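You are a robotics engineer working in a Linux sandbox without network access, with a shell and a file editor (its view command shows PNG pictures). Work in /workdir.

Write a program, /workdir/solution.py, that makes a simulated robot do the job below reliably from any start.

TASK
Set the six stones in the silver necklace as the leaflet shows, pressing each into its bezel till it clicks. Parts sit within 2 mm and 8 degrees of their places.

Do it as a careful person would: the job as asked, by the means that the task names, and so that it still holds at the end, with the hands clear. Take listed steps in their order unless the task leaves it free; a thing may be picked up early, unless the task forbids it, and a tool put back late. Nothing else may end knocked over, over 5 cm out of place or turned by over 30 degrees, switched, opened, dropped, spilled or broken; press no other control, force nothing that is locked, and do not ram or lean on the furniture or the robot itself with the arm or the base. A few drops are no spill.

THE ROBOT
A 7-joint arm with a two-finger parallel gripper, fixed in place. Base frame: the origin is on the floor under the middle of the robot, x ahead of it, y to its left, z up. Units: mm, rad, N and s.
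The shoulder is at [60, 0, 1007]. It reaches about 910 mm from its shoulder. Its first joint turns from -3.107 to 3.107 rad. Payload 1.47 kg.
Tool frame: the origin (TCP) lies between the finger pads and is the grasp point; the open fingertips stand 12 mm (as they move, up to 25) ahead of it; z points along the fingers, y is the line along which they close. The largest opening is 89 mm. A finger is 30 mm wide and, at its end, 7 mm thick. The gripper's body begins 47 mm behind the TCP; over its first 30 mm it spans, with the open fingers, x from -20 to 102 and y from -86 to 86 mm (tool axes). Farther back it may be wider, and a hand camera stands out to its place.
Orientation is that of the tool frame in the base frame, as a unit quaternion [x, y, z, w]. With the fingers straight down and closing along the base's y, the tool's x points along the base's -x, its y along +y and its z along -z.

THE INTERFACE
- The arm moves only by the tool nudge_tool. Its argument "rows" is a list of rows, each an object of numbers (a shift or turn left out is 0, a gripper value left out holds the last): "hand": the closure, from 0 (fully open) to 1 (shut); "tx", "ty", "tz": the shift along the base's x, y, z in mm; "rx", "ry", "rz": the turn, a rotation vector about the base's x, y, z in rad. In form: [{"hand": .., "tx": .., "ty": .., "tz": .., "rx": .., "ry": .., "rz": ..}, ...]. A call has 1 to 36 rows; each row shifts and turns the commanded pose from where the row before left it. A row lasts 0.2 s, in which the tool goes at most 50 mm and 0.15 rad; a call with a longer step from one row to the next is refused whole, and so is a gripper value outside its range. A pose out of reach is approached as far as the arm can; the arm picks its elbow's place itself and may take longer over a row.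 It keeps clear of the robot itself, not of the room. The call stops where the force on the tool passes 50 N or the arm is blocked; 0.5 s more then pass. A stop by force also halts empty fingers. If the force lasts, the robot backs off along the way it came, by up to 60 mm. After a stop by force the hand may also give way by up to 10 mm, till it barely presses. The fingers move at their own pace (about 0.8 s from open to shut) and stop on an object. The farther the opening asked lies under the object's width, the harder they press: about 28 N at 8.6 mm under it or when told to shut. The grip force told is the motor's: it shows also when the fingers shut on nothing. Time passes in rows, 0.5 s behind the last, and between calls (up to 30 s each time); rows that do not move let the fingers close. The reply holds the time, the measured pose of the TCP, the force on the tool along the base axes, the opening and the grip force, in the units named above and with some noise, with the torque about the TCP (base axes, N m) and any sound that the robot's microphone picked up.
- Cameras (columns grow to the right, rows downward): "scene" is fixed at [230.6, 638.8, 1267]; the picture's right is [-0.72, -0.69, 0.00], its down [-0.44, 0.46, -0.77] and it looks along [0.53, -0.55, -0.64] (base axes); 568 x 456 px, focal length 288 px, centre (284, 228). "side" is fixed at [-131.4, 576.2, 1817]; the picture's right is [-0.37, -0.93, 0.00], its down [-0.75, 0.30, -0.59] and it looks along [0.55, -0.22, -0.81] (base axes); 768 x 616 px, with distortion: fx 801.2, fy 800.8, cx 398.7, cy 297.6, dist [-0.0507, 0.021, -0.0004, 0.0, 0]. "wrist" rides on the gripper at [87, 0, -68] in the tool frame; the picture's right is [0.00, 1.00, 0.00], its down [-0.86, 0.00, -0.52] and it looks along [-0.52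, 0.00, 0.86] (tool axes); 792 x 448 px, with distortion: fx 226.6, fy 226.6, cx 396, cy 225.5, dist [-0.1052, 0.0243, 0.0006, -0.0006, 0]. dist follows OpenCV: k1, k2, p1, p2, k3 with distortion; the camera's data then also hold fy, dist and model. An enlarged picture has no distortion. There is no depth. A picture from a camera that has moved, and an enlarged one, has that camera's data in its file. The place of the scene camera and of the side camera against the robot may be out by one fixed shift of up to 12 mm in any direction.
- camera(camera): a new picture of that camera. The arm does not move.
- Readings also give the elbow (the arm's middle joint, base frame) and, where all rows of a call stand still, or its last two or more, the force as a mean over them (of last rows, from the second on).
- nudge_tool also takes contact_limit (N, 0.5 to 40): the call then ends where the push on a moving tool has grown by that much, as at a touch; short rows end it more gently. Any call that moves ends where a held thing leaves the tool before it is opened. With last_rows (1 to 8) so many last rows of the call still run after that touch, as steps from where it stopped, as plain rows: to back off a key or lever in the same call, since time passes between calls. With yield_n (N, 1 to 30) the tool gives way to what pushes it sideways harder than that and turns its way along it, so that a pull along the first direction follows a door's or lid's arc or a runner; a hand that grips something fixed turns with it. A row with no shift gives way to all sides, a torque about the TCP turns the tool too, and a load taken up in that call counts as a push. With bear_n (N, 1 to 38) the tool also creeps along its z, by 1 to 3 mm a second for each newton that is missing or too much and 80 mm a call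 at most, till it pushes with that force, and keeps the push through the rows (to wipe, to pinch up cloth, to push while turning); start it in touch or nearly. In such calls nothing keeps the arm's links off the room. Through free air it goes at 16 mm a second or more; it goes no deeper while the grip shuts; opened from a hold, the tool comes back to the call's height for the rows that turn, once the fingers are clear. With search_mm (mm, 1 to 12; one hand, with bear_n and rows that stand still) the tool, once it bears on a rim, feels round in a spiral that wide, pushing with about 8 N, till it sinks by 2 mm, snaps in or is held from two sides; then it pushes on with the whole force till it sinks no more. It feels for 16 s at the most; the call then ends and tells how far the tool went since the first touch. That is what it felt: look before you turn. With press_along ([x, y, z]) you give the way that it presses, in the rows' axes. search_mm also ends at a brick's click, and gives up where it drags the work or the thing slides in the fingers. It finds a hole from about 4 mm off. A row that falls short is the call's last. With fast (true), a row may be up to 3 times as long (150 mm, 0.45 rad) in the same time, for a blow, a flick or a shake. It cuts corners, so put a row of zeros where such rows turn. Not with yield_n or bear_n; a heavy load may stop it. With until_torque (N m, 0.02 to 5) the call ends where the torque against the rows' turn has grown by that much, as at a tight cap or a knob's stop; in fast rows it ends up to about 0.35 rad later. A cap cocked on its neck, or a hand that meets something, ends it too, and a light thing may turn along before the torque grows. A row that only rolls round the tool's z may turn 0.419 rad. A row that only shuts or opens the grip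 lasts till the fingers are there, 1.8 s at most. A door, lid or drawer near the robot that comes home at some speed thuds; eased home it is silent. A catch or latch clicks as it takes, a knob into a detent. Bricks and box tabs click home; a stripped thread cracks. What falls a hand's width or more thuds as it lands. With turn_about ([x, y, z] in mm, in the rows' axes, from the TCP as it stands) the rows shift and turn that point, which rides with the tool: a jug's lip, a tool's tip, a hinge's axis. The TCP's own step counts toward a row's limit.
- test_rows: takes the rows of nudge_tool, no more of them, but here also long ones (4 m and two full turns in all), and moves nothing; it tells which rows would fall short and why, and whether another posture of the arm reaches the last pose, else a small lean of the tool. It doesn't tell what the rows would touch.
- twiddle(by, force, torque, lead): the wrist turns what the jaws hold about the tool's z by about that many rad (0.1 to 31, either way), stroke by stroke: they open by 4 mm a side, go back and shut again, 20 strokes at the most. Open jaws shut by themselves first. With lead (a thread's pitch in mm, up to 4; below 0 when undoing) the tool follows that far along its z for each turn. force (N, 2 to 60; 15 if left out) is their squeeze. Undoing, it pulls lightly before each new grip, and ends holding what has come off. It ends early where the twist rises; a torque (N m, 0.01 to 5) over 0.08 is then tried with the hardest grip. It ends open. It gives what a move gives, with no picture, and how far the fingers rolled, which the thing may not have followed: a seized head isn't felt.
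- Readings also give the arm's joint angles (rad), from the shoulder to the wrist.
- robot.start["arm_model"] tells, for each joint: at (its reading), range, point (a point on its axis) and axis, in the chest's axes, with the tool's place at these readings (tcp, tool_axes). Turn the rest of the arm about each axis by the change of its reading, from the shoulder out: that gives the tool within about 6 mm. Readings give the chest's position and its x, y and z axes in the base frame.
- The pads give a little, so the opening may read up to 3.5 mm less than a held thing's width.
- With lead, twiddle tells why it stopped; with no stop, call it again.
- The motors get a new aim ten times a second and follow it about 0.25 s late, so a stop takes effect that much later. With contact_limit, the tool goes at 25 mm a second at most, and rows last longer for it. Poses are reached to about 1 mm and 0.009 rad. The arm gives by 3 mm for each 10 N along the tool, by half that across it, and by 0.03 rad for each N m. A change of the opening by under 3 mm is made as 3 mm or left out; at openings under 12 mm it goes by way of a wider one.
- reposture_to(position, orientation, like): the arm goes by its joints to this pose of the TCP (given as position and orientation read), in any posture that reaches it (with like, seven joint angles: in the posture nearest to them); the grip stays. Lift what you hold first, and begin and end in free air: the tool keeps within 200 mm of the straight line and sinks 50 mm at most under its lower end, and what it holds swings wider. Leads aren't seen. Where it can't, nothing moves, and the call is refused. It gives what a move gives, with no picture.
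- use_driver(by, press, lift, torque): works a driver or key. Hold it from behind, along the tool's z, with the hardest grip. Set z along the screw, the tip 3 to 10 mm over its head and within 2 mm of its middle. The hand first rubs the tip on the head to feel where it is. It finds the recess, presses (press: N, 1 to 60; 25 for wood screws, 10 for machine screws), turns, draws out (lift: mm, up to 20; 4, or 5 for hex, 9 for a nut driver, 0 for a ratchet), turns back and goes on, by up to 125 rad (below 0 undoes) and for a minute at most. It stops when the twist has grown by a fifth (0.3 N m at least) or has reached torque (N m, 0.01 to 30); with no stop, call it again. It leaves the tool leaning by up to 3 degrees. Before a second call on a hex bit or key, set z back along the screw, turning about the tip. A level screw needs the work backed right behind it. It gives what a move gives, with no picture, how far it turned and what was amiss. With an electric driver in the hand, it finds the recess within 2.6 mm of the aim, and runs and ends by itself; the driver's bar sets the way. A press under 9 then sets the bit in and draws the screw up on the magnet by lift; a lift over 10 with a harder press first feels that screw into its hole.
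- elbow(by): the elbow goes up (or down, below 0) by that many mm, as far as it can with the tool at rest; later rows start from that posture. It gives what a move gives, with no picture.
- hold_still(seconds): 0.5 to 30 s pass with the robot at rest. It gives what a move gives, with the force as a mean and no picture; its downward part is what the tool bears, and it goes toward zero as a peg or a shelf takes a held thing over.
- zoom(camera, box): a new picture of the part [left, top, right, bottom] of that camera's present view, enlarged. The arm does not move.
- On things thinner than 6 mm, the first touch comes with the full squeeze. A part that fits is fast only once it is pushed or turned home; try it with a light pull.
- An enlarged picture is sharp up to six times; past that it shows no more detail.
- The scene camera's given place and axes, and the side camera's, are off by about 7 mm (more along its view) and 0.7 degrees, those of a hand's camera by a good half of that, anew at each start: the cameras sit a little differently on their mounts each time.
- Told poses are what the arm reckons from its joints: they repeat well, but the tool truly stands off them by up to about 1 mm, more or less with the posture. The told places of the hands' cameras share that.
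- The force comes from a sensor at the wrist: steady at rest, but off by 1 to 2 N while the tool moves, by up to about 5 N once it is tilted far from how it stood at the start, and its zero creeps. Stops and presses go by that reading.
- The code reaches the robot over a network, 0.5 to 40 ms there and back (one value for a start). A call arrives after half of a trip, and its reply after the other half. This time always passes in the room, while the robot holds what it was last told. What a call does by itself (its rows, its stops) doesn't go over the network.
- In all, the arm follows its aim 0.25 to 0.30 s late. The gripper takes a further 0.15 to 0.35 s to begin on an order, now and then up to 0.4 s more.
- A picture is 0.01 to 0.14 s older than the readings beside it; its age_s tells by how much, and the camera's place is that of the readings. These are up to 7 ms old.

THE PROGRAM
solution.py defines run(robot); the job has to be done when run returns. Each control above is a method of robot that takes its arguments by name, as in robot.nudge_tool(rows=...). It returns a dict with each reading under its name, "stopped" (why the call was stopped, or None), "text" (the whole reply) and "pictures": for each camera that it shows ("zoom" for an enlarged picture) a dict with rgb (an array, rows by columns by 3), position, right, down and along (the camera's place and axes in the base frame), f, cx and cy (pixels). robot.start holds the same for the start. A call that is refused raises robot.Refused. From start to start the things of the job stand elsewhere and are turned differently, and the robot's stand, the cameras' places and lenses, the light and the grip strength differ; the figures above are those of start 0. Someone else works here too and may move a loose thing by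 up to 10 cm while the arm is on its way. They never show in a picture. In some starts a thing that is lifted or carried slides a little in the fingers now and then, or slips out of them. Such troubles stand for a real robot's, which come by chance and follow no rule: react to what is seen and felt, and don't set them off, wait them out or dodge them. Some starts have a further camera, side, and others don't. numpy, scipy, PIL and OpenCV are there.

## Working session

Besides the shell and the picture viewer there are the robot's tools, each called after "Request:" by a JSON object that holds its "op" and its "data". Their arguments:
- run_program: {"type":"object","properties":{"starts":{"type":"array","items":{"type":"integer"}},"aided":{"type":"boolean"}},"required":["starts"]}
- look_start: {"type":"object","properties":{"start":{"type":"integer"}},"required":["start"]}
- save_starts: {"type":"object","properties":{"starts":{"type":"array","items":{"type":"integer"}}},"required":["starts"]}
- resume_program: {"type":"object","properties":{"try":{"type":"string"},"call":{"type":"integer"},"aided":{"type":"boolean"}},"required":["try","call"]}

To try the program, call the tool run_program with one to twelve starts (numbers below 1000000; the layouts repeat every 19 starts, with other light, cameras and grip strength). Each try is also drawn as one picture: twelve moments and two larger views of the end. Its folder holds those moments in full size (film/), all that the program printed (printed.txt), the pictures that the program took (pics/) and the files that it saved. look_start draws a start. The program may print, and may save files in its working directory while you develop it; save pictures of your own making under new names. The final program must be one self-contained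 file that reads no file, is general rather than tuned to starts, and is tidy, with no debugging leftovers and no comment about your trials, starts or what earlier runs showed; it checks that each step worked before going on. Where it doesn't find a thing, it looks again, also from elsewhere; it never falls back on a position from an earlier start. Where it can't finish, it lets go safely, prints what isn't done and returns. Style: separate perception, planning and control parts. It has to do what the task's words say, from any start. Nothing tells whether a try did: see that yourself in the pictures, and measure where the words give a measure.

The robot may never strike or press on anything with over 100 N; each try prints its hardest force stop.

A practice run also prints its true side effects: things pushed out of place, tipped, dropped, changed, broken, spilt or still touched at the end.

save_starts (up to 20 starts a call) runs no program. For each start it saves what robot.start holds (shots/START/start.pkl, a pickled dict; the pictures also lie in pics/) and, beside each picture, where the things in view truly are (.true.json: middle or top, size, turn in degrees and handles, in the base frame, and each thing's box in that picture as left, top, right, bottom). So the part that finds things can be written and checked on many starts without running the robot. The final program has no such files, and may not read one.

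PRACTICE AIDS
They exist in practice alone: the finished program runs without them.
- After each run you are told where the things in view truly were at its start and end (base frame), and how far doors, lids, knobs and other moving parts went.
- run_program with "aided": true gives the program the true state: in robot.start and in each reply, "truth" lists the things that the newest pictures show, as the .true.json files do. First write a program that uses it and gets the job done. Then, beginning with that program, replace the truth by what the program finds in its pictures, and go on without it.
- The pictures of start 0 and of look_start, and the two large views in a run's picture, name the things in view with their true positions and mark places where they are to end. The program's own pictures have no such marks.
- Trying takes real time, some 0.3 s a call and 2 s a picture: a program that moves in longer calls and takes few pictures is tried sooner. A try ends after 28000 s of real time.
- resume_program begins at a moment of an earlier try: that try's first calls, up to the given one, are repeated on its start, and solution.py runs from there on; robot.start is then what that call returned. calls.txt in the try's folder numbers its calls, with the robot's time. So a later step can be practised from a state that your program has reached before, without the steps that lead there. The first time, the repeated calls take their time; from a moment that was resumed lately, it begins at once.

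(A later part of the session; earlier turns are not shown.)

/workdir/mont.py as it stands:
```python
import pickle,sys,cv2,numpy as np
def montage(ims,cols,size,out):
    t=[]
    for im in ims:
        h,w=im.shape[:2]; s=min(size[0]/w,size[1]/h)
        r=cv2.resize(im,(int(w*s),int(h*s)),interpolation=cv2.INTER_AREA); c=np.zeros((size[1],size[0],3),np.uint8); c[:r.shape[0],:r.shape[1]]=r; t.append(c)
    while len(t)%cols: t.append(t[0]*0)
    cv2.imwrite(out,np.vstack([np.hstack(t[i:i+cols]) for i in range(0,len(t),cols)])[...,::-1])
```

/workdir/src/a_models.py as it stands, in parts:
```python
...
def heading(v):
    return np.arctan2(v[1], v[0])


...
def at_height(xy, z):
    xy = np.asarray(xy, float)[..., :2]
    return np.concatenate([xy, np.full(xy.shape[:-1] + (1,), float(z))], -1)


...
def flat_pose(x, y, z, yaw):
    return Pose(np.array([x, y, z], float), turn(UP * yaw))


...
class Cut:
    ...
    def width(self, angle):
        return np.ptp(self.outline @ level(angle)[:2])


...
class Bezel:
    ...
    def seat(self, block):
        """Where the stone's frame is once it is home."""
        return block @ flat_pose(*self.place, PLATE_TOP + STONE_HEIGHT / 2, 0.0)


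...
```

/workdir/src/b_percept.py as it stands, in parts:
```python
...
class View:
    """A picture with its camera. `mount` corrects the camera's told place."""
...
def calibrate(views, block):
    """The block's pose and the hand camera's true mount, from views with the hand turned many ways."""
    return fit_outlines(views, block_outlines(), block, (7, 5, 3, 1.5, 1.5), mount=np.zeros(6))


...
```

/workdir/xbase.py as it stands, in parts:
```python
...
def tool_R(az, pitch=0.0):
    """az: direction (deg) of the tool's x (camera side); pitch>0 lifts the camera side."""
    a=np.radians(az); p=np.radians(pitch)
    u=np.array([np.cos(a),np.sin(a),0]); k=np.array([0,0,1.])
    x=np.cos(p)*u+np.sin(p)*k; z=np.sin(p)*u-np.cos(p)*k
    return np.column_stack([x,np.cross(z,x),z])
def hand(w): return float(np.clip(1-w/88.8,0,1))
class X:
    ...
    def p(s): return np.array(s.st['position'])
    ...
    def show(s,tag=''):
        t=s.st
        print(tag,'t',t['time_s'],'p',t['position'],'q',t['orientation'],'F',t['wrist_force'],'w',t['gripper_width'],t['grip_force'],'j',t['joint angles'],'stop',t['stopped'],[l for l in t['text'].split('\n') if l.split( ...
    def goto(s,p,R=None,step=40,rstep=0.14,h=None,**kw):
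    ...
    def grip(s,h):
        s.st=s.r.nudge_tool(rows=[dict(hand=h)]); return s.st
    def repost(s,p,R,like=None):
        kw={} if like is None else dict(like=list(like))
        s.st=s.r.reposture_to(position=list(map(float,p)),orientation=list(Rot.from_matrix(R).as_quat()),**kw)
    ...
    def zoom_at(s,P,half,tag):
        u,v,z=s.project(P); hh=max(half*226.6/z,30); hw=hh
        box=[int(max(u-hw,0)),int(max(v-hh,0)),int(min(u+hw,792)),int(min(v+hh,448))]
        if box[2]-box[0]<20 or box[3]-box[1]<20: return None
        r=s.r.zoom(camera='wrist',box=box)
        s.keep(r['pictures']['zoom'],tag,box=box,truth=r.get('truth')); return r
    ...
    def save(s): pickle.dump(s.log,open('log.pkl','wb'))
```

View /workdir/start0/pics/000_side.png

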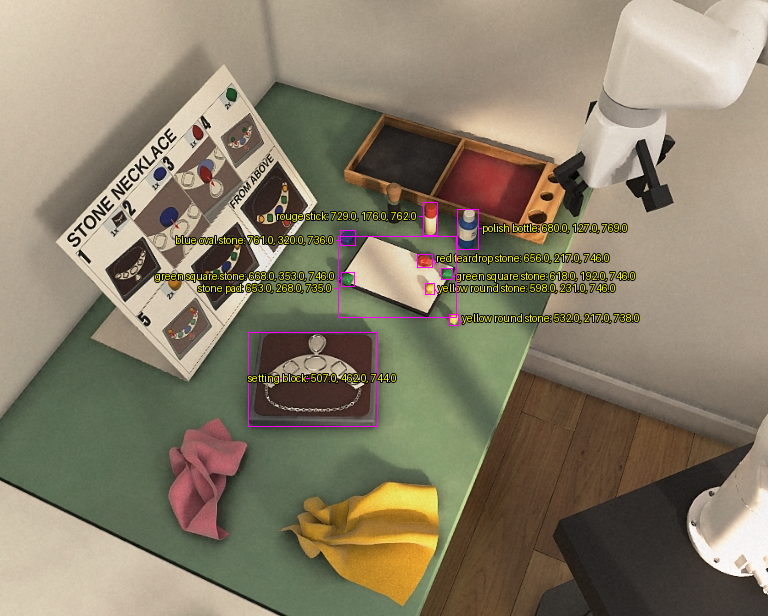

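```bash
cd /workdir; python3 - <<'E'
import pickle,json
s=pickle.load(open('shots/15/start.pkl','rb'))
print(s.keys()); print(s['text'][:1500])
print(s['arm_model'])
import glob
print(glob.glob('shots/15/*')+glob.glob('shots/15/pics/*'))
print(open(glob.glob('shots/15/pics/*side.true.json')[0]).read()[:3000])
E
cat t_stone.py | head -80; cat geo.py
```

```text
dict_keys(['stopped', 'text', 'time_s', 'position', 'orientation', 'wrist_force', 'torque', 'gripper_width', 'grip_force', 'joint angles', 'elbow', 'chest position', 'chest axes', 'pictures', 'arm_model'])
time_s: 0.0
position: [178.8, 322.0, 1020.9]
orientation: [0.0, 1.0, 0.001, 0.001]
wrist_force: [0.0, 0.0, 0.0]
torque: [0.0, 0.0, 0.0]
gripper_width: 88.8
grip_force: 0.0
joint angles: [1.236, -0.461, -0.014, 2.327, -0.007, 1.274, -1.916]
elbow: [33.1, -79.1, 1293.0]
chest position: [-0.1, -0.0, 1007.1]
chest axes: [[1.0, 0.0, 0.0], [0.0, 1.0, 0.0], [0.0, 0.0, 1.0]]
{'at': [1.23517, -0.46112, -0.01449, 2.32652, -0.00716, 1.27479, -1.91672], 'range': [[-3.05433, 3.05433], [-2.02458, 2.05949], [-3.05433, 3.05433], [-0.05236, 3.15905], [-3.05433, 3.05433], [-1.65806, 3.10669], [-3.05433, 3.05433]], 'point': [[60.0, 0.0, 0.0], [60.0, 0.0, 0.0], [17.1, -123.1, 262.4], [33.3, -78.9, 285.8], [152.7, 250.3, 260.5], [152.7, 250.3, 260.5], [178.6, 321.9, 163.6]], 'axis': [[0.0, 0.0, 1.0], [-0.9442, 0.3294, 0.0], [-0.1465, -0.4201, 0.8956], [-0.9398, 0.3415, 0.0064], [0.3251, 0.9, -0.2904], [-0.9406, 0.3396, -0.0005], [0.001, 0.0012, -1.0]], 'slides': [False, False, False, False, False, False, False], 'tcp': [178.8, 322.1, 13.8], 'tool_axes': [[-1.0, 0.0006, -0.001], [0.0006, 1.0, 0.0012], [0.001, 0.0012, -1.0]]}
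['shots/15/start.pkl', 'shots/15/pics', 'shots/15/pics/000_wrist.true.json', 'shots/15/pics/000_scene.png', 'shots/15/pics/000_side.true.json', 'shots/15/pics/000_wrist.json', 'shots/15/pics/000_scene.json', 'shots/15/pics/000_scene.true.json', 'shots/15/pics/000_wrist.png', 'shots/15/pics/000_side.json', 'shots/15/pics/000_side.png']
{"time_s": 0.0, "things": [{"name": "setting block", "centre": [357.0, 487.0, 744.0], "size": [190.0, 160.0, 28.0], "yaw": 152.0, "tilt": 0, "foot_top_z": [730.0, 758.0], "box": [191, 333, 337, 442]}, {"name": "blue oval stone", "centre": [535.0, 286.0, 746.0], "size": [32.0, 23.0, 13.0], "yaw": -53.0, "tilt": 0, "foot_top_z": [740.0, 753.0], "box": [370, 292, 386, 306]}, {"name": "red teardrop stone", "centre": [455.0, 198.0, 746.0], "size": [20.0, 27.0, 13.0], "yaw": -148.0, "tilt": 0, "foot_top_z": [740.0, 753.0], "box": [428, 316, 443, 328]}, {"name": "green square stone", "centre": [446.0, 325.0, 746.0], "size": [22.0, 22.0, 13.0], "yaw": 5.0, "tilt": 0, "foot_top_z": [740.0, 753.0], "box": [356, 327, 369, 340]}, {"name": "yellow round stone", "centre": [463.0, 281.0, 746.0], "size": [16.0, 16.0, 13.0], "yaw": -170.0, "tilt": 0, "foot_top_z": [740.0, 753.0], "box": [383, 320, 392, 330]}, {"name": "green square stone", "centre": [478.0, 230.0, 746.0], "size": [22.0, 22.0, 13.0], "yaw": -48.0, "tilt": 0, "foot_top_z": [740.0, 753.0], "box": [410, 310, 421, 321]}, {"name": "yellow round stone", "centre": [426.0, 395.0, 736.0], "size": [16.0, 16.0, 13.0], "yaw": 172.0, "tilt": 0, "foot_top_z": [730.0, 743.0], "box": [317, 345, 326, 351]}, {"name": "yellow duster", "centre": [76.0, 517.0, 742.0], "corners": [[98.0, 393.0, 731.0], [143.0, 554.0, 737.0], [115.0, 621.0, 739.0], [-40.0, 496.0, 731.0]], "top_z": 782.0, "own_corners": [[115.0, 621.0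, 739.0], [143.0, 554.0, 737.0], [66.0, 409.0, 731.0], [-40.0, 496.0, 731.0]], "lies_open": 0.4, "box": [172, 494, 347, 620]}, {"name": "stone pad", "centre": [474.0, 283.0, 735.0], "size": [115.0, 170.0, 10.0], "yaw": -41.0, "tilt": 0, "foot_top_z": [730.0, 740.0], "box": [325, 292, 444, 363]}, {"name": "polish bottle", "centre": [503.0, 162.0, 769.0], "size": [32.0, 32.0, 78.0], "yaw": -45.0, "tilt": 0, "foot_top_z": [730.0, 808.0], "box": [441, 270, 461, 315]}]}
exec(open('src/a_models.py').read()+open('src/b_percept.py').read()+open('src/c_stones.py').read())
import pickle,time,sys
from mont import montage
np.set_printoptions(precision=2,suppress=True)
def overlay(s,st):
    im=np.clip(s.patch,0,255).astype(np.uint8).copy()
    for q in s.points: cv2.circle(im,tuple(((q+s.HALF)/s.CELL).round().astype(int)),1,(255,255,255),-1)
    if st is not None:
        v=(st.points-s.eye)@s.axes; uv=((v[:,:2]*s.range/v[:,2:]+s.HALF)/s.CELL*16).astype(np.int32)
        cv2.polylines(im,[cv2.convexHull(uv)],True,(255,0,255),1,cv2.LINE_AA,4)
    return im[35:-35,35:-35]
def groups():
    for s in (1,4,6,7,12,17):
        d=f'runs/008_start{s}'; L=pickle.load(open(d+'/log.pkl','rb')); bp,bR,m=pickle.load(open(d+'/cal.pkl','rb'))
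        tint=table_colour([View(l,m) for l in L if l['tag']=='wide'])
        pad=find_pad([View(l,m) for l in L if l['tag']=='wide'],tint,bp[2]-22,bp); G=Ground(bp[2]-22+0.7,[(pad.shifted(UP*.7),PAD_HALF),(Pose(bp,bR),BLOCK_HALF)])
        for i in range(6):
            A=[l for l in L if l['tag']==f'stone{i}']; T=A[0]['stone']; cut=[c for c in CUTS if T['name'].startswith(c.name)][0]
            yield s,T,cut,[View(l,m) for l in A],tint,G
if __name__=='__main__':
  ims=[];res=[]
  for s,T,cut,V,tint,G in groups():
    near=np.array(T['centre'])+np.random.RandomState(s).randn(3)*2; t0=time.time()
    st,lead=fit_stone(V,tint,cut,near,G); res.append((st.pose.p,st.pose.R))
    print(s,cut.name[:5],'true',T['tilt'],'fit',round(st.tilt/DEG),st.pose.p-T['centre'],'low',round(st.points[:,2].min()-G.table_z,1),'misfit',round(st.misfit,2),'lead',round(lead,1),round(time.time()-t0,1))
    if len(sys.argv)>1 and s in eval(sys.argv[1]):
        S=[overlay(x,st) for x in silhouettes_of(V,tint,cut,near)]; ims+=S+[S[0]*0]*(4-len(S))
  pickle.dump(res,open('fits.pkl','wb'))
  if ims: montage(ims,8,(200,200),'v/m.png')
import numpy as np,cv2,pickle
from scipy.spatial.transform import Rotation as Rot
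def camR(l): 
    R=np.column_stack([l['right'],l['down'],l['along']]); u,s,v=np.linalg.svd(R); return u@v
def proj(l,P,he=np.zeros(6)):
    R=camR(l); C=np.array(l['position'])+R@he[:3]; R=R@Rot.from_rotvec(he[3:]).as_matrix()
    v=(P-C)@R; x=v[...,0]/v[...,2]; y=v[...,1]/v[...,2]
    if 'dist' in l:
        k1,k2,p1,p2,k3=l['dist']; r2=x*x+y*y; k=1+k1*r2+k2*r2*r2
        x,y=x*k+2*p1*x*y+p2*(r2+2*x*x),y*k+p1*(r2+2*y*y)+2*p2*x*y
    return np.stack([l['cx']+l['f']*x,l['cy']+l.get('fy',l['f'])*y],-1)
def rect(l,c,yaw,z,hx,hy,res,he=np.zeros(6),off=(0,0)):
    xs=np.arange(-hx,hx,res)+off[0]; ys=np.arange(hy,-hy,-res)+off[1]; X,Y=np.meshgrid(xs,ys)
    ca,sa=np.cos(yaw),np.sin(yaw)
    P=np.stack([c[0]+ca*X-sa*Y,c[1]+sa*X+ca*Y,np.full_like(X,z)],-1)
    uv=proj(l,P,he).astype(np.float32)
    return cv2.remap(l['rgb'],uv[...,0],uv[...,1],cv2.INTER_LINEAR)
```

```bash
cd /workdir; cat > e5.py <<'E'
def U(a): return np.array([np.cos(np.radians(a)),np.sin(np.radians(a)),0])
def run(robot):
    x=X(robot)
    def azof(): 
        cur=np.degrees(np.arctan2(x.R[1,0],x.R[0,0])); return rad+(cur-rad+180)%360-180
    def go(p,az,pitch=0,**kw):
        R=tool_R(az,pitch); cur=azof()
        if abs(az-cur)>150: x.goto((x.p+p)/2,tool_R((az+cur)/2))
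        x.goto(p,R,**kw); x.st=robot.nudge_tool(rows=[{}])
    def look(C,az,pitch=0): go(C-tool_R(az,pitch)@[87,0,-68],az,pitch)
    T=robot.start['truth']; Bt=[t for t in T if t['name']=='setting block'][0]; B=np.array(Bt['centre']); S=[t for t in T if t['name'].endswith('stone')]
    M=np.mean([t['centre'] for t in S],0); c=(B+M)/2; rad=np.degrees(np.arctan2(c[1],c[0]))
    x.repost(U(rad)*380+[0,0,1020],tool_R(rad),like=[np.radians(rad),0,0,1.5,0,1.5,0])
    for az,pitch in ((0,0),(-120,0),(-60,-15),(60,15),(120,0)):
        look(B+U(rad+az)*(20 if az==0 else 50)+[0,0,200],rad+az,pitch); x.zoom_at(B+[0,0,8],115,'block')
    block,mount,share=calibrate([View(l) for l in x.log],flat_pose(B[0],B[1],752,Bt['yaw']*DEG))
    print('block',block.p,heading(block.R[:,0])/DEG,mount,share); pickle.dump((block.p,block.R,mount),open('cal.pkl','wb'))
    block.p[2]=752; byaw=heading(block.R[:,0])/DEG
    used=[]
    for i,(bz,ga) in enumerate(zip(BEZELS,(90,0,45,135,54,126))):
        t=[t for t in S if t['name'].startswith(bz.cut.name) and t not in used][0]; used.append(t)
        P=np.array(t['centre']); back=t['foot_top_z'][0]; w=bz.cut.width(ga*DEG)
        sym=bz.cut.symmetry or 12
        best=min(((abs((t['yaw']+ga+90+k*360/sym+f-rad+180)%360-180)+abs((byaw+ga+90+f-rad+180)%360-180),k,f) for k in range(sym) for f in (0,180)))
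        _,k,f=best; a1=rad+(t['yaw']+ga+90+k*360/sym+f-rad+180)%360-180; a2=rad+(byaw+ga+90+f-rad+180)%360-180
        print('==',bz.name,t,a1-rad,a2-rad,w)
        go(at_height(P,back+90),a1,h=hand(w+12)); go(at_height(P,back+30),a1); x.show('down')
        x.grip(hand(w-9)); x.show('grip'); go(at_height(P,back+100),a1); x.show('up')
        x.zoom_at(x.p+x.R@[0,0,24],30,'held')
        Q=bz.seat(block).p
        go(at_height(Q,754+100),a2); go(at_height(Q,754+30+12),a2); x.show('over'); x.zoom_at(Q,30,'over')
        x.goto(x.p-[0,0,12],step=1,contact_limit=3); x.show('touch'); x.zoom_at(Q,30,'touch')
        x.st=robot.nudge_tool(rows=[{}]*8,bear_n=12 if i%2 else 25); x.show('bear'); x.zoom_at(Q,30,'bear')
        x.grip(hand(w+6)); x.show('open')
        go(x.p+[0,0,60],a2); r=x.zoom_at(Q,30,'after'); print([t for t in r['truth'] if np.linalg.norm(np.array(t['centre'])-Q)<15], Q)
    x.save(); print(' '*2500)
E
cat src/*.py xbase.py e5.py > solution.py
```

```text
(no output)
```

Request:
{"op": "run_program", "data": {"starts": [15], "aided": true}}

```text
start 15: the program ran to its end; ended at 155 s after 144 calls; force stops 1, the hardest at 50 N; side effects: none; picture: runs/009_start15/film.png
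truly, at the start (base frame, mm): setting block middle [357.0, 487.0, 744.0], turned 152.0 degrees; blue oval stone middle [535.0, 286.0, 746.0], turned -53.0 degrees; red teardrop stone middle [455.0, 198.0, 746.0], turned -148.0 degrees; green square stone middle [446.0, 325.0, 746.0], turned 5.0 degrees; yellow round stone middle [463.0, 281.0, 746.0], turned -170.0 degrees; green square stone middle [478.0, 230.0, 746.0], turned -48.0 degrees; yellow round stone middle [426.0, 395.0, 736.0], turned 172.0 degrees; yellow duster middle [76.0, 517.0, 742.0], its own corners [[115.0, 621.0, 739.0], [143.0, 554.0, 737.0], [66.0, 409.0, 731.0], [-40.0, 496.0, 731.0]], 40% lying open; stone pad middle [474.0, 283.0, 735.0], turned -41.0 degrees; polish bottle middle [503.0, 162.0, 769.0], turned -45.0 degrees
truly, at the end (base frame, mm): setting block middle [357.0, 487.0, 744.0], turned 152.0 degrees; blue oval stone middle [361.0, 501.0, 763.0], turned -157.0 degrees; red teardrop stone middle [382.0, 534.0, 761.0], turned 154.0 degrees; green square stone middle [498.0, 340.0, 746.0], turned -31.0 degrees; yellow round stone middle [406.0, 448.0, 761.0], turned -95.0 degrees; green square stone middle [328.0, 511.0, 761.0], turned -118.0 degrees; yellow round stone middle [426.0, 395.0, 736.0], turned 172.0 degrees; pink flannel middle [234.0, 697.0, 749.0], its own corners [[243.0, 679.0, 731.0], [320.0, 656.0, 731.0], [307.0, 703.0, 749.0], [137.0, 685.0, 731.0]], 23% lying open; yellow duster middle [76.0, 517.0, 742.0], its own corners [[115.0, 621.0, 739.0], [143.0, 554.0, 737.0], [66.0, 409.0, 731.0], [-40.0, 496.0, 731.0]], 40% lying open; stone pad middle [474.0, 283.0, 735.0], turned -41.0 degrees; dusting brush middle [602.0, 261.0, 773.0], turned -45.0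 degrees; rouge stick middle [552.0, 211.0, 762.0], turned -45.0 degrees; necklace leaflet middle [708.0, 517.0, 863.0], turned -43.0 degrees; polish bottle middle [503.0, 162.0, 769.0], turned -45.0 degrees
```

```bash
cd /workdir; cut -c1-520 runs/009_start15/printed.txt
```

```text
block [357.26446623 488.29877001 751.11214219] 151.7340550969656 [-6.07283084e-01 -9.36593447e-01  6.96819904e-01  1.63083742e-03
  2.36103085e-03  9.22230631e-05] 0.9432989690721649
== middle {'name': 'blue oval stone', 'centre': [535.0, 286.0, 746.0], 'size': [32.0, 23.0, 13.0], 'yaw': -53.0, 'tilt': 0, 'foot_top_z': [740.0, 753.0]} 83.84105887371294 -71.4248860293215 23.0
down t 25.4 p [534.5, 285.5, 770.3] q [0.447, 0.895, -0.001, 0.0] F [0.0, -0.1, 0.2] w 34.8 0.1 j [-1.955, -0.705, 2.417, 1.857, 0.627, 0.822, -2.08] stop None ['mean force: [0.0, 0.01, 0.14]']
grip t 26.5 p [534.5, 285.5, 770.3] q [0.447, 0.895, -0.001, 0.0] F [0.1, 0.0, 0.5] w 22.8 22.5 j [-1.955, -0.705, 2.417, 1.857, 0.627, 0.822, -2.08] stop None ['mean force: [-0.04, 0.02, 0.22]']
up t 28.3 p [535.2, 286.1, 839.5] q [0.447, 0.895, -0.001, 0.0] F [-0.1, -0.2, -0.1] w 22.8 23.0 j [-1.883, -0.593, 2.311, 1.833, 0.531, 0.955, -2.021] stop None ['mean force: [-0.04, -0.05, -0.09]']
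over t 36.4 p [364.9, 502.0, 795.7] q [0.97, -0.244, -0.003, -0.001] F [-0.2, 0.1, 0.1] w 13.7 0.0 j [-1.279, -1.014, 2.011, 1.656, 1.002, 1.157, 0.949] stop None ['mean force: [-0.24, 0.15, 0.14]']
touch t 37.8 p [364.9, 502.0, 795.6] q [0.97, -0.244, -0.003, -0.001] F [-0.3, 0.0, 0.1] w 13.7 0.2 j [-1.279, -1.014, 2.011, 1.655, 1.002, 1.157, 0.949] stop stopped in row 4: the force on the tool changed by as much as was asked; the commanded pose now lies on the row's line, as far along as the tool got ["stopped in row 4: the force on the tool changed by as much as was asked; the commanded pose now lies on the row's line, as far along as the tool got"]
bear t 40.0 p [365.6, 503.0, 795.3] q [0.97, -0.243, -0.004, 0.0] F [-7.0, -7.4, 25.3] w 15.1 5.1 j [-1.288, -1.019, 2.012, 1.642, 1.004, 1.166, 0.948] stop None ['mean force: [-6.06, -6.12, 21.01]']
open t 41.7 p [365.7, 503.5, 794.4] q [0.97, -0.242, -0.006, 0.002] F [-0.3, 0.2, -0.1] w 28.8 0.0 j [-1.292, -1.021, 2.014, 1.639, 1.004, 1.169, 0.949] stop None ['mean force: [-0.44, 0.14, 0.67]']
[{'name': 'blue oval stone', 'centre': [360.0, 502.0, 763.0], 'size': [32.0, 23.0, 13.0], 'yaw': -158.0, 'tilt': 13, 'foot_top_z': [753.0, 773.0]}] [364.79414643 502.30283785 760.5       ]
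== pendant {'name': 'red teardrop stone', 'centre': [455.0, 198.0, 746.0], 'size': [20.0, 27.0, 13.0], 'yaw': -148.0, 'tilt': 0, 'foot_top_z': [740.0, 753.0]} 78.84105887371294 18.57511397067855 20.0
down t 51.5 p [454.1, 198.2, 769.4] q [0.486, 0.874, 0.0, -0.001] F [0.0, 0.1, 0.2] w 31.9 0.1 j [-1.74, -0.452, 2.232, 2.321, 0.628, 0.628, -2.114] stop None ['mean force: [-0.12, 0.1, 0.0]']
grip t 52.9 p [454.1, 198.2, 769.4] q [0.486, 0.874, 0.0, 0.0] F [-0.3, 0.2, 0.1] w 19.7 22.2 j [-1.74, -0.452, 2.232, 2.321, 0.628, 0.628, -2.114] stop None ['mean force: [-0.14, 0.14, 0.0]']
up t 54.6 p [454.7, 198.1, 840.7] q [0.482, 0.876, -0.001, 0.002] F [0.0, 0.3, -0.1] w 19.7 22.1 j [-1.524, -0.248, 1.981, 2.313, 0.326, 0.756, -1.911] stop None ['mean force: [-0.15, 0.1, -0.03]']
over t 59.8 p [382.5, 534.8, 796.5] q [0.858, 0.514, 0.0, 0.0] F [-0.2, 0.2, 0.4] w 19.7 21.6 j [-1.489, -0.946, 2.257, 1.48, 0.784, 1.094, -0.478] stop None ['mean force: [-0.16, 0.18, 0.12]']
touch t 62.8 p [382.5, 535.2, 784.7] q [0.858, 0.514, 0.0, 0.0] F [-0.1, 0.6, 0.0] w 19.7 21.9 j [-1.494, -0.965, 2.267, 1.48, 0.798, 1.077, -0.483] stop None []
bear t 65.0 p [382.8, 535.9, 783.6] q [0.858, 0.514, 0.0, -0.001] F [-4.3, -5.0, 12.0] w 19.7 21.3 j [-1.497, -0.969, 2.269, 1.477, 0.803, 1.077, -0.485] stop None ['mean force: [-4.0, -4.51, 11.12]']
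open t 66.6 p [382.5, 535.4, 782.8] q [0.858, 0.514, 0.0, 0.0] F [0.0, -0.1, 0.5] w 25.7 0.0 j [-1.496, -0.97, 2.267, 1.478, 0.803, 1.075, -0.485] stop None ['mean force: [-0.14, -0.01, 0.77]']
[{'name': 'red teardrop stone', 'centre': [382.0, 534.0, 761.0], 'size': [20.0, 27.0, 13.0], 'yaw': 154.0, 'tilt': 0, 'foot_top_z': [755.0, 767.0]}] [382.50546969 535.24322383 760.5       ]
== inner left {'name': 'green square stone', 'centre': [446.0, 325.0, 746.0], 'size': [22.0, 22.0, 13.0], 'yaw': 5.0, 'tilt': 0, 'foot_top_z': [740.0, 753.0]} 6.841058873712875 63.57511397067855 17.86955271983718
down t 72.8 p [445.8, 324.6, 770.2] q [0.906, 0.423, 0.0, 0.003] F [0.1, 0.2, 0.1] w 29.5 0.0 j [-1.494, -0.747, 2.128, 2.047, 0.862, 0.853, -0.749] stop None ['mean force: [-0.03, 0.25, 0.22]']
grip t 74.2 p [445.8, 324.7, 770.2] q [0.906, 0.423, 0.0, 0.003] F [-0.1, 0.2, 0.3] w 9.6 0.0 j [-1.494, -0.747, 2.128, 2.047, 0.862, 0.853, -0.749] stop None ['mean force: [-0.09, 0.28, 0.2]']
up t 76.1 p [446.4, 325.0, 840.1] q [0.906, 0.423, -0.002, -0.003] F [-0.4, 0.1, 0.2] w 9.6 0.1 j [-1.389, -0.635, 1.967, 2.028, 0.728, 0.979, -0.674] stop None ['mean force: [-0.27, 0.0, 0.1]']
over t 80.8 p [393.8, 477.2, 796.0] q [0.596, 0.803, 0.0, -0.002] F [0.1, 0.2, 0.1] w 9.6 0.1 j [-1.51, -0.78, 2.32, 1.714, 0.684, 0.96, -1.326] stop None ['mean force: [0.06, 0.1, 0.02]']
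touch t 83.8 p [394.2, 477.3, 784.6] q [0.596, 0.803, 0.0, -0.002] F [0.1, 0.3, 0.3] w 9.6 0.2 j [-1.52, -0.799, 2.332, 1.714, 0.702, 0.941, -1.335] stop None []
bear t 86.5 p [397.7, 480.2, 782.9] q [0.598, 0.802, 0.003, -0.002] F [-2.2, -4.5, 24.5] w 9.6 0.3 j [-1.529, -0.815, 2.334, 1.696, 0.712, 0.941, -1.335] stop None ['mean force: [-3.68, -4.52, 21.09]']
open t 88.8 p [397.6, 480.5, 783.2] q [0.598, 0.802, 0.003, -0.001] F [-0.1, 0.3, 0.1] w 24.0 0.0 j [-1.525, -0.815, 2.332, 1.696, 0.712, 0.944, -1.335] stop None ['mean force: [-0.15, 0.1, 0.18]']
[] [393.3976475  477.15905678 760.5       ]
== inner right {'name': 'green square stone', 'centre': [478.0, 230.0, 746.0], 'size': [22.0, 22.0, 13.0], 'yaw': -48.0, 'tilt': 0, 'foot_top_z': [740.0, 753.0]} 43.841058873712875 -26.42488602932145 17.869552719837184
down t 95.2 p [477.8, 229.6, 770.5] q [0.724, 0.69, 0.002, 0.0] F [0.1, 0.2, 0.1] w 30.0 0.1 j [-1.679, -0.62, 2.164, 2.171, 0.784, 0.752, -1.564] stop None ['mean force: [0.0, 0.13, 0.03]']
grip t 96.5 p [477.9, 229.6, 770.5] q [0.724, 0.69, 0.002, 0.0] F [0.2, 0.1, -0.1] w 18.0 24.3 j [-1.679, -0.62, 2.164, 2.171, 0.784, 0.752, -1.564] stop None ['mean force: [0.03, 0.14, 0.03]']
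up t 98.3 p [478.2, 229.6, 839.9] q [0.725, 0.689, -0.002, -0.002] F [0.1, 0.2, -0.1] w 18.0 24.5 j [-1.541, -0.485, 1.979, 2.15, 0.59, 0.883, -1.44] stop None ['mean force: [0.09, 0.1, -0.09]']
over t 103.2 p [328.4, 512.9, 795.7] q [0.99, 0.143, 0.001, 0.003] F [-0.4, 0.2, 0.0] w 18.0 24.6 j [-1.21, -0.965, 2.044, 1.696, 0.946, 1.114, 0.25] stop None ['mean force: [-0.19, 0.24, -0.09]']
touch t 105.0 p [328.2, 512.8, 792.9] q [0.99, 0.143, 0.001, 0.003] F [-0.2, 0.2, 0.0] w 18.0 24.7 j [-1.211, -0.969, 2.047, 1.696, 0.951, 1.11, 0.25] stop stopped in row 6: the force on the tool changed by as much as was asked; the commanded pose now lies on the row's line, as far along as the tool got ["stopped in row 6: the force on the tool changed by as much as was asked; the commanded pose now lies on the row's line, as far along as the tool got"]
bear t 107.2 p [328.1, 513.8, 792.0] q [0.99, 0.142, 0.004, 0.003] F [-3.4, -1.8, 11.5] w 18.0 25.2 j [-1.208, -0.974, 2.047, 1.698, 0.955, 1.103, 0.253] stop None ['mean force: [-3.47, -1.93, 10.61]']
open t 108.8 p [327.9, 513.9, 792.4] q [0.99, 0.142, 0.004, 0.003] F [-0.9, 0.6, 1.3] w 24.0 0.1 j [-1.206, -0.972, 2.046, 1.698, 0.953, 1.103, 0.253] stop None ['mean force: [-0.53, 0.34, 0.79]']
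[{'name': 'green square stone', 'centre': [328.0, 511.0, 761.0], 'size': [22.0, 22.0, 13.0], 'yaw': -118.0, 'tilt': 0, 'foot_top_z': [755.0, 767.0]}] [328.04533093 512.29756441 760.5       ]
== outer left {'name': 'yellow round stone', 'centre': [463.0, 281.0, 746.0], 'size': [16.0, 16.0, 13.0], 'yaw': -170.0, 'tilt': 0, 'foot_top_z': [740.0, 753.0]} -9.158941126287125 72.57511397067856 15.987664579851568
down t 115.1 p [462.9, 281.4, 769.7] q [0.957, 0.291, -0.001, 0.001] F [0.0, 0.1, 0.0] w 28.1 0.1 j [-1.497, -0.792, 2.039, 2.087, 0.951, 0.894, -0.614] stop None ['mean force: [-0.1, 0.22, 0.06]']
grip t 116.5 p [462.9, 281.4, 769.7] q [0.957, 0.291, -0.001, 0.001] F [0.0, 0.3, 0.0] w 16.1 23.8 j [-1.497, -0.792, 2.039, 2.087, 0.951, 0.894, -0.614] stop None ['mean force: [-0.09, 0.22, 0.08]']
up t 118.2 p [463.8, 280.4, 839.8] q [0.955, 0.295, 0.002, 0.001] F [-0.4, 0.2, -0.2] w 16.1 23.4 j [-1.381, -0.689, 1.861, 2.077, 0.803, 1.005, -0.545] stop None ['mean force: [-0.17, 0.2, -0.15]']
over t 123.5 p [407.1, 448.7, 795.9] q [0.533, 0.846, 0.001, -0.001] F [0.0, 0.0, 0.1] w 16.1 23.5 j [-1.517, -0.747, 2.295, 1.785, 0.688, 0.934, -1.539] stop None ['mean force: [0.0, 0.1, 0.2]']
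touch t 126.7 p [406.7, 449.2, 786.4] q [0.533, 0.846, 0.0, -0.002] F [-0.3, 0.1, -0.1] w 16.1 23.7 j [-1.524, -0.763, 2.307, 1.785, 0.703, 0.918, -1.546] stop stopped in row 12: the force on the tool changed by as much as was asked; the commanded pose now lies on the row's line, as far along as the tool got ["stopped in row 12: the force on the tool changed by as much as was asked; the commanded pose now lies on the row's line, as far along as the tool got"]
bear t 128.9 p [405.8, 448.7, 783.4] q [0.533, 0.846, 0.001, -0.003] F [-11.5, -8.6, 24.4] w 16.1 23.9 j [-1.525, -0.77, 2.313, 1.787, 0.714, 0.913, -1.553] stop None ['mean force: [-10.03, -7.58, 20.57]']
open t 131.3 p [405.7, 448.7, 783.6] q [0.533, 0.846, 0.0, -0.001] F [-0.4, 0.2, 0.1] w 22.1 0.1 j [-1.52, -0.768, 2.307, 1.789, 0.712, 0.913, -1.55] stop None ['mean force: [-0.33, 0.3, 0.13]']
[{'name': 'yellow round stone', 'centre': [406.0, 448.0, 761.0], 'size': [16.0, 16.0, 13.0], 'yaw': -95.0, 'tilt': 0, 'foot_top_z': [755.0, 767.0]}] [406.957302   448.63663981 760.5       ]
== outer right {'name': 'yellow round stone', 'centre': [426.0, 395.0, 736.0], 'size': [16.0, 16.0, 13.0], 'yaw': 172.0, 'tilt': 0, 'foot_top_z': [730.0, 743.0]} 14.841058873712875 -35.424886029321506 15.987664579851568
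down t 137.9 p [426.1, 394.5, 776.2] q [0.875, 0.485, -0.002, -0.001] F [1.2, -1.2, -0.3] w 28.1 0.2 j [-1.44, -0.827, 2.133, 1.897, 0.88, 0.946, -0.75] stop None ['mean force: [1.21, -0.97, -0.21]', 'stops so far: 1, the hardest at 50 N']
grip t 139.2 p [425.8, 395.0, 776.4] q [0.875, 0.485, -0.002, -0.001] F [0.0, 0.3, -0.3] w 7.9 0.0 j [-1.44, -0.827, 2.131, 1.897, 0.88, 0.946, -0.75] stop None ['mean force: [0.3, -0.18, -0.05]', 'stops so far: 1, the hardest at 50 N']
up t 141.0 p [426.3, 394.8, 830.1] q [0.875, 0.485, 0.0, -0.001] F [-0.1, 0.3, 0.1] w 7.7 0.1 j [-1.375, -0.747, 2.03, 1.887, 0.791, 1.031, -0.703] stop None ['mean force: [-0.09, 0.51, 0.09]', 'stops so far: 1, the hardest at 50 N']
over t 145.6 p [297.1, 507.7, 796.0] q [0.998, 0.065, 0.002, 0.001] F [-0.5, 0.4, -0.1] w 7.7 0.0 j [-1.091, -0.958, 1.99, 1.785, 0.986, 1.105, 0.414] stop None ['mean force: [-0.32, 0.35, -0.03]', 'stops so far: 1, the hardest at 50 N']
touch t 148.6 p [296.8, 508.3, 784.6] q [0.998, 0.065, 0.001, 0.001] F [-0.1, 0.4, 0.4] w 7.7 0.0 j [-1.1, -0.976, 2.009, 1.785, 1.004, 1.089, 0.407] stop None ['stops so far: 1, the hardest at 50 N']
bear t 150.8 p [297.8, 509.6, 782.6] q [0.998, 0.065, 0.001, -0.003] F [-1.7, -0.3, 10.9] w 7.7 0.1 j [-1.107, -0.979, 2.014, 1.782, 1.014, 1.084, 0.401] stop None ['mean force: [-2.72, -2.05, 10.5]', 'stops so far: 1, the hardest at 50 N']
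open t 153.1 p [297.7, 509.6, 783.1] q [0.998, 0.065, 0.001, -0.003] F [-0.6, 0.2, 0.0] w 22.3 0.6 j [-1.105, -0.976, 2.014, 1.784, 1.014, 1.084, 0.401] stop None ['mean force: [-0.46, 0.67, 0.71]', 'stops so far: 1, the hardest at 50 N']
[] [296.77435317 507.87959539 760.5       ]
                                                                                                                                                                                                                                                                                                                                                                                                                                                                                                                                        
```

View /workdir/runs/009_start15/film.png

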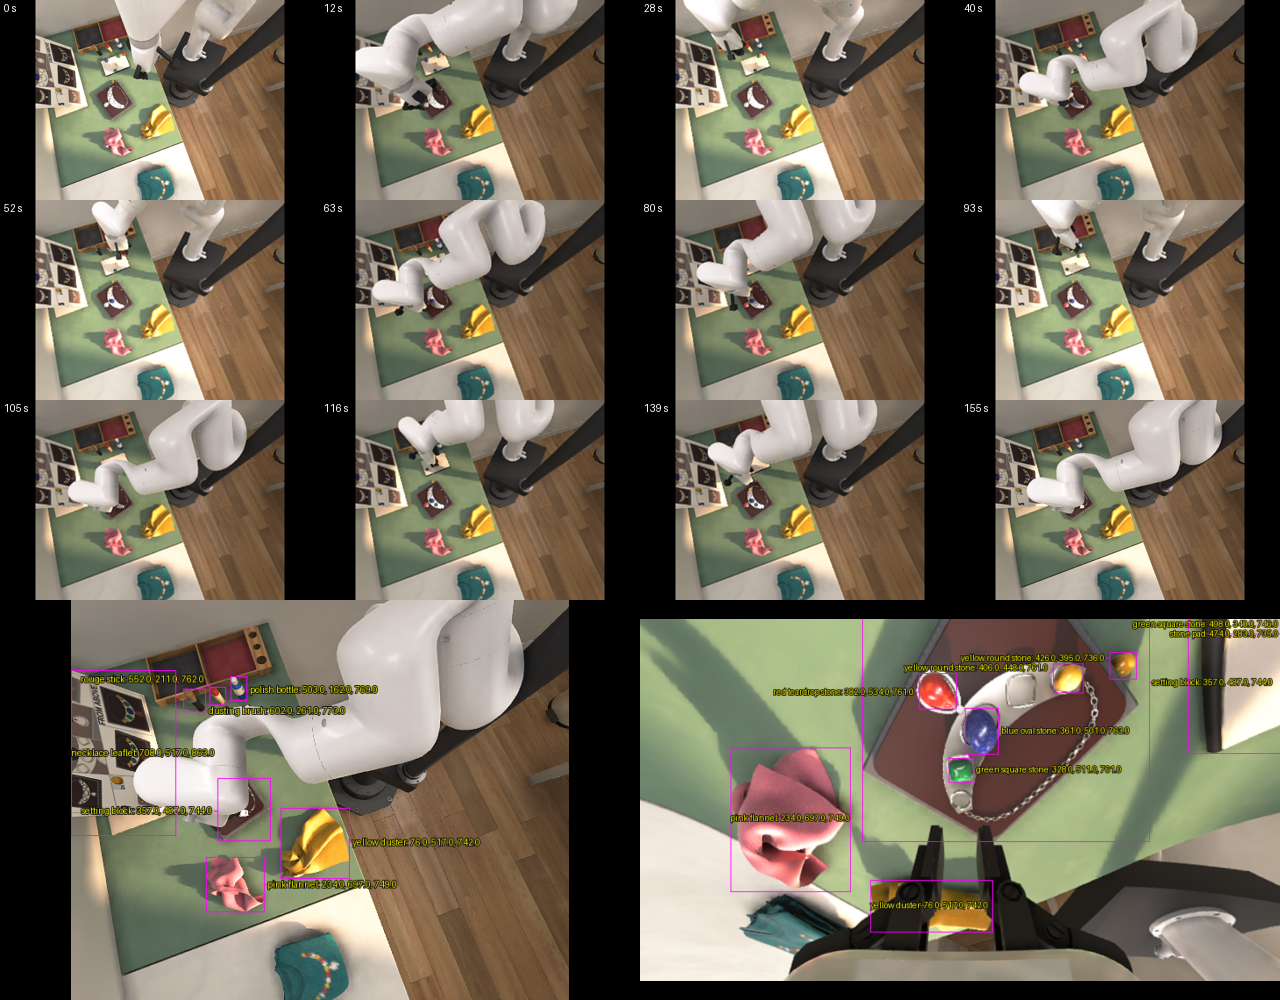

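```bash
cd /workdir; cat mont.py; python3 - <<'E'
import pickle
from mont import montage
L=pickle.load(open('runs/009_start15/log.pkl','rb'))[5:]
print([(l['tag'],l['rgb'].shape) for l in L][:6])
ims=[]
for l in L[:25]:
    h,w=l['rgb'].shape[:2]; ims.append(l['rgb'][:,(w-h)//2:(w+h)//2].copy())
montage(ims[:10]+ims[15:25],5,(320,320),'v/m.png')
E
cat runs/009_start15/calls.txt | sed -n 14,50p
```

```text
import pickle,sys,cv2,numpy as np
def montage(ims,cols,size,out):
    t=[]
    for im in ims:
        h,w=im.shape[:2]; s=min(size[0]/w,size[1]/h)
        r=cv2.resize(im,(int(w*s),int(h*s)),interpolation=cv2.INTER_AREA); c=np.zeros((size[1],size[0],3),np.uint8); c[:r.shape[0],:r.shape[1]]=r; t.append(c)
    while len(t)%cols: t.append(t[0]*0)
    cv2.imwrite(out,np.vstack([np.hstack(t[i:i+cols]) for i in range(0,len(t),cols)])[...,::-1])
[('held', (447, 792, 3)), ('over', (447, 792, 3)), ('touch', (447, 792, 3)), ('bear', (447, 792, 3)), ('after', (447, 792, 3)), ('held', (447, 792, 3))]
14 19.6 s nudge_tool
15 20.4 s nudge_tool
16 20.4 s zoom
17 22.9 s nudge_tool
18 23.6 s nudge_tool
19 24.6 s nudge_tool
20 25.4 s nudge_tool
21 26.5 s nudge_tool
22 27.5 s nudge_tool
23 28.3 s nudge_tool
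24 28.3 s zoom
25 31.0 s nudge_tool
26 33.8 s nudge_tool
27 34.5 s nudge_tool
28 35.7 s nudge_tool
29 36.4 s nudge_tool
30 36.5 s zoom
31 37.8 s nudge_tool
32 37.8 s zoom
33 40.0 s nudge_tool
34 40.0 s zoom
35 41.7 s nudge_tool
36 42.7 s nudge_tool
37 43.5 s nudge_tool
38 43.5 s zoom
39 46.1 s nudge_tool
40 48.9 s nudge_tool
41 49.6 s nudge_tool
42 50.7 s nudge_tool
43 51.5 s nudge_tool
44 52.9 s nudge_tool
45 53.8 s nudge_tool
46 54.6 s nudge_tool
47 54.6 s zoom
48 57.1 s nudge_tool
49 57.9 s nudge_tool
50 59.0 s nudge_tool
```

View /workdir/v/m.png

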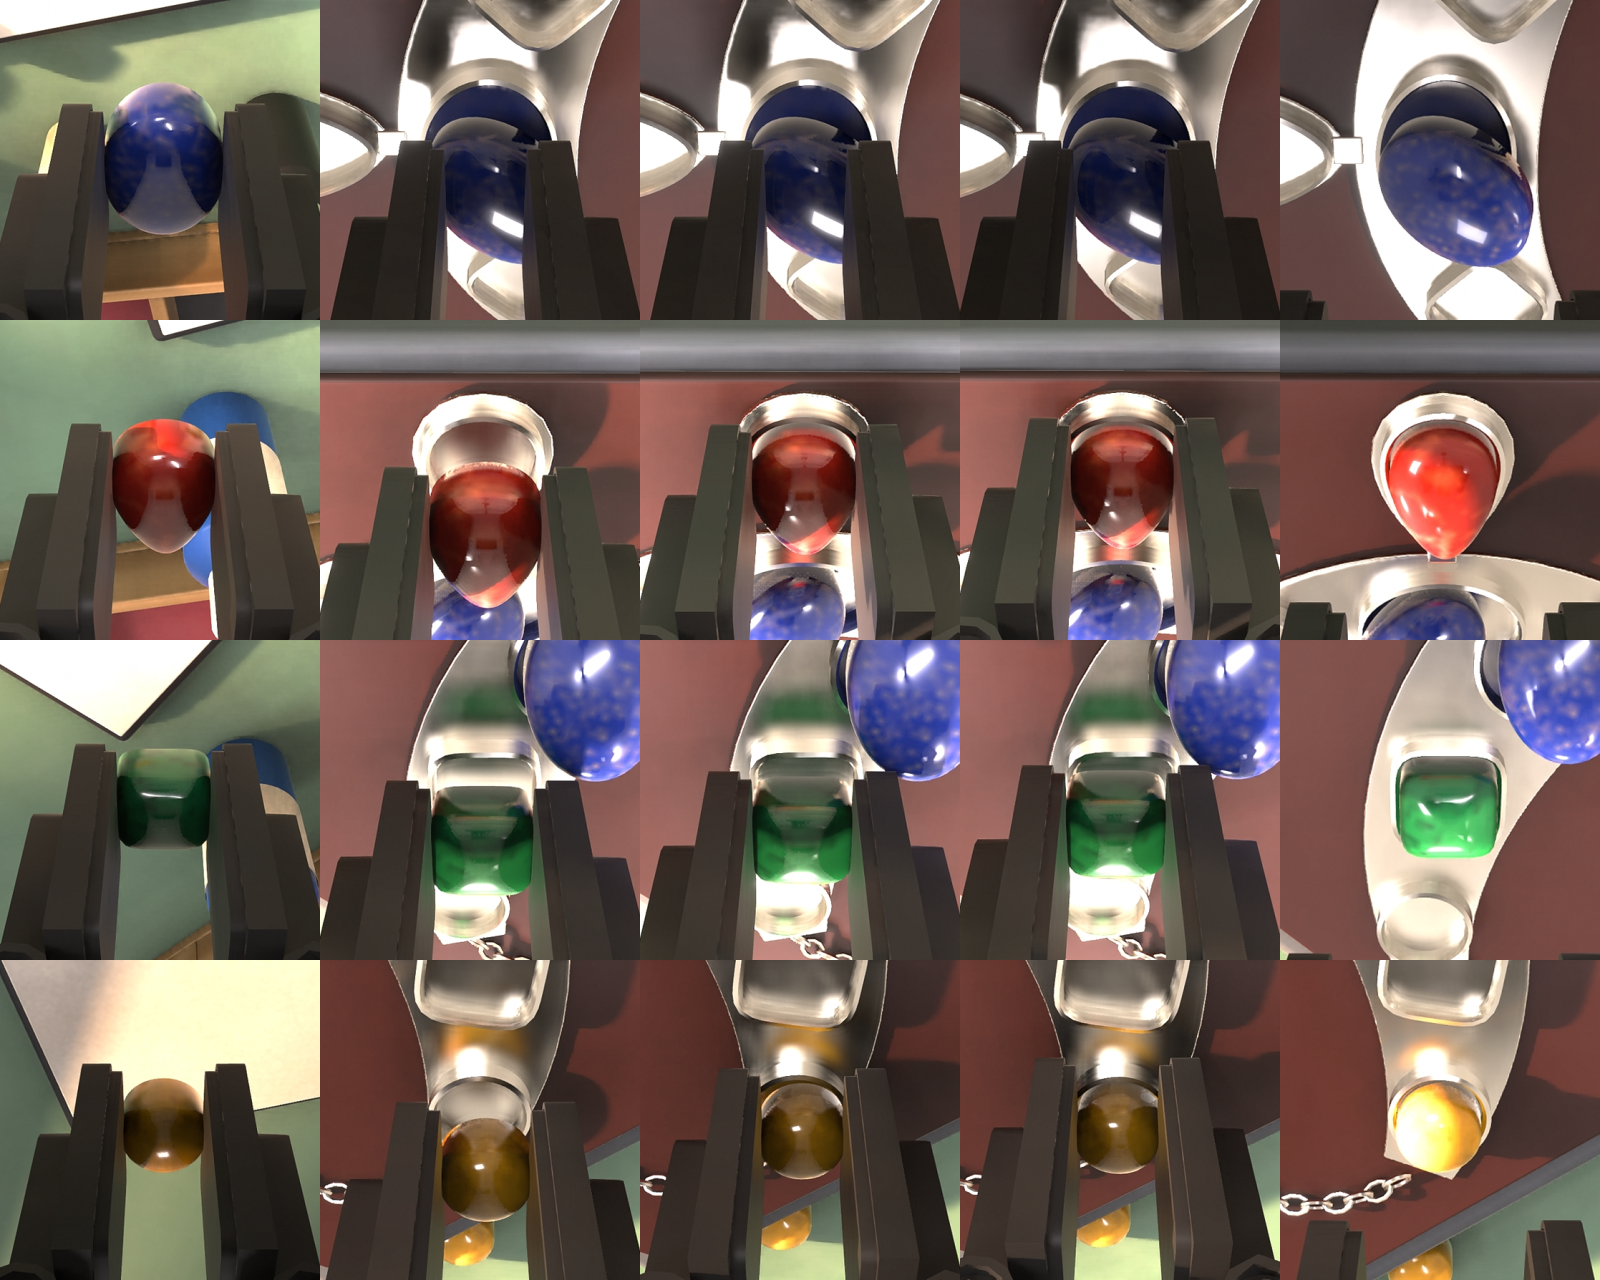

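```bash
cd /workdir; cat > e6.py <<'E'
def U(a): return np.array([np.cos(np.radians(a)),np.sin(np.radians(a)),0])
def run(robot):
    x=X(robot); x.st=robot.nudge_tool(rows=[{}]); rad=45
    def azof(): 
        cur=np.degrees(np.arctan2(x.R[1,0],x.R[0,0])); return rad+(cur-rad+180)%360-180
    def go(p,az,pitch=0,**kw):
        R=tool_R(az,pitch); cur=azof()
        if abs(az-cur)>150: x.goto((x.p+p)/2,tool_R((az+cur)/2))
        x.goto(p,R,**kw); x.st=robot.nudge_tool(rows=[{}])
    def sh(tag):
        t=x.st; print(tag,t['position'],t['wrist_force'],t['gripper_width'],[l for l in t['text'].split('\n') if l.split(':')[0] not in('time_s','position','orientation','wrist_force','torque','gripper_width','grip_force','joint angles','elbow','chest position','chest axes','stops so far') and not l.startswith('joints allow')], [k for k in t if k not in ('time_s','position','orientation','wrist_force','torque','gripper_width','grip_force','joint angles','elbow','chest position','chest axes','text','stopped','pictures','truth','mean force')])
    x.grip(1)
    for Q,az in (((382.5,535.2),60),((406.9,448.6),60),((328,512.3),100)):
        Q=at_height(Q,761)
        go(at_height(Q,830),az); go(at_height(Q,767+25+5),az); sh('over')
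        x.goto(x.p-[0,0,10],step=1,contact_limit=2); sh('touch')
        for f in (3,6,10,14,18,22,27,32):
            x.st=robot.nudge_tool(rows=[{}]*6,bear_n=f); sh(f'bear{f}')
        x.goto(x.p+[0,0,5]); x.st=robot.nudge_tool(rows=[{}]); sh('up')
        x.goto(x.p-[0,0,10],step=1,contact_limit=2); sh('touch')
        x.st=robot.nudge_tool(rows=[{}]*6,bear_n=3); sh('bear3')
        go(x.p+[0,0,60],az); r=x.zoom_at(Q,30,'after'); print([t for t in r['truth'] if np.linalg.norm(np.array(t['centre'])-Q)<15], Q)
    x.save(); print(' '*2500)
E
cat src/*.py xbase.py e6.py > solution.py
```

```text
(no output)
```

Request:
{"op": "resume_program", "data": {"try": "009_start15", "call": 144, "aided": true}}

```text
start 15: the program ran to its end; ended at 236 s after 62 calls; force stops 1, the hardest at 50 N; side effects: none; picture: runs/010_start15/film.png
truly, at the start (base frame, mm): setting block middle [357.0, 487.0, 744.0], turned 152.0 degrees; blue oval stone middle [535.0, 286.0, 746.0], turned -53.0 degrees; red teardrop stone middle [455.0, 198.0, 746.0], turned -148.0 degrees; green square stone middle [446.0, 325.0, 746.0], turned 5.0 degrees; yellow round stone middle [463.0, 281.0, 746.0], turned -170.0 degrees; green square stone middle [478.0, 230.0, 746.0], turned -48.0 degrees; yellow round stone middle [426.0, 395.0, 736.0], turned 172.0 degrees; yellow duster middle [76.0, 517.0, 742.0], its own corners [[115.0, 621.0, 739.0], [143.0, 554.0, 737.0], [66.0, 409.0, 731.0], [-40.0, 496.0, 731.0]], 40% lying open; stone pad middle [474.0, 283.0, 735.0], turned -41.0 degrees; polish bottle middle [503.0, 162.0, 769.0], turned -45.0 degrees
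truly, at the end (base frame, mm): setting block middle [357.0, 488.0, 744.0], turned 152.0 degrees; blue oval stone middle [361.0, 501.0, 763.0], turned -157.0 degrees; red teardrop stone middle [382.0, 534.0, 760.0], turned 153.0 degrees; green square stone middle [498.0, 340.0, 746.0], turned -31.0 degrees; yellow round stone middle [406.0, 448.0, 760.0], turned -96.0 degrees; green square stone middle [328.0, 512.0, 760.0], turned -118.0 degrees; yellow round stone middle [426.0, 395.0, 736.0], turned 172.0 degrees; pink flannel middle [234.0, 697.0, 749.0], its own corners [[243.0, 679.0, 731.0], [320.0, 656.0, 731.0], [307.0, 703.0, 749.0], [137.0, 685.0, 731.0]], 23% lying open; yellow duster middle [76.0, 517.0, 742.0], its own corners [[115.0, 621.0, 739.0], [143.0, 554.0, 737.0], [66.0, 409.0, 731.0], [-40.0, 496.0, 731.0]], 40% lying open; stone pad middle [474.0, 283.0, 735.0], turned -41.0 degrees; necklace leaflet middle [708.0, 517.0, 863.0], turned -43.0 degrees; dusting brush middle [602.0, 261.0, 773.0], turned -45.0 degrees; rouge stick middle [552.0, 211.0, 762.0], turned -45.0 degrees; polish bottle middle [503.0, 162.0, 769.0], turned -45.0 degrees
```

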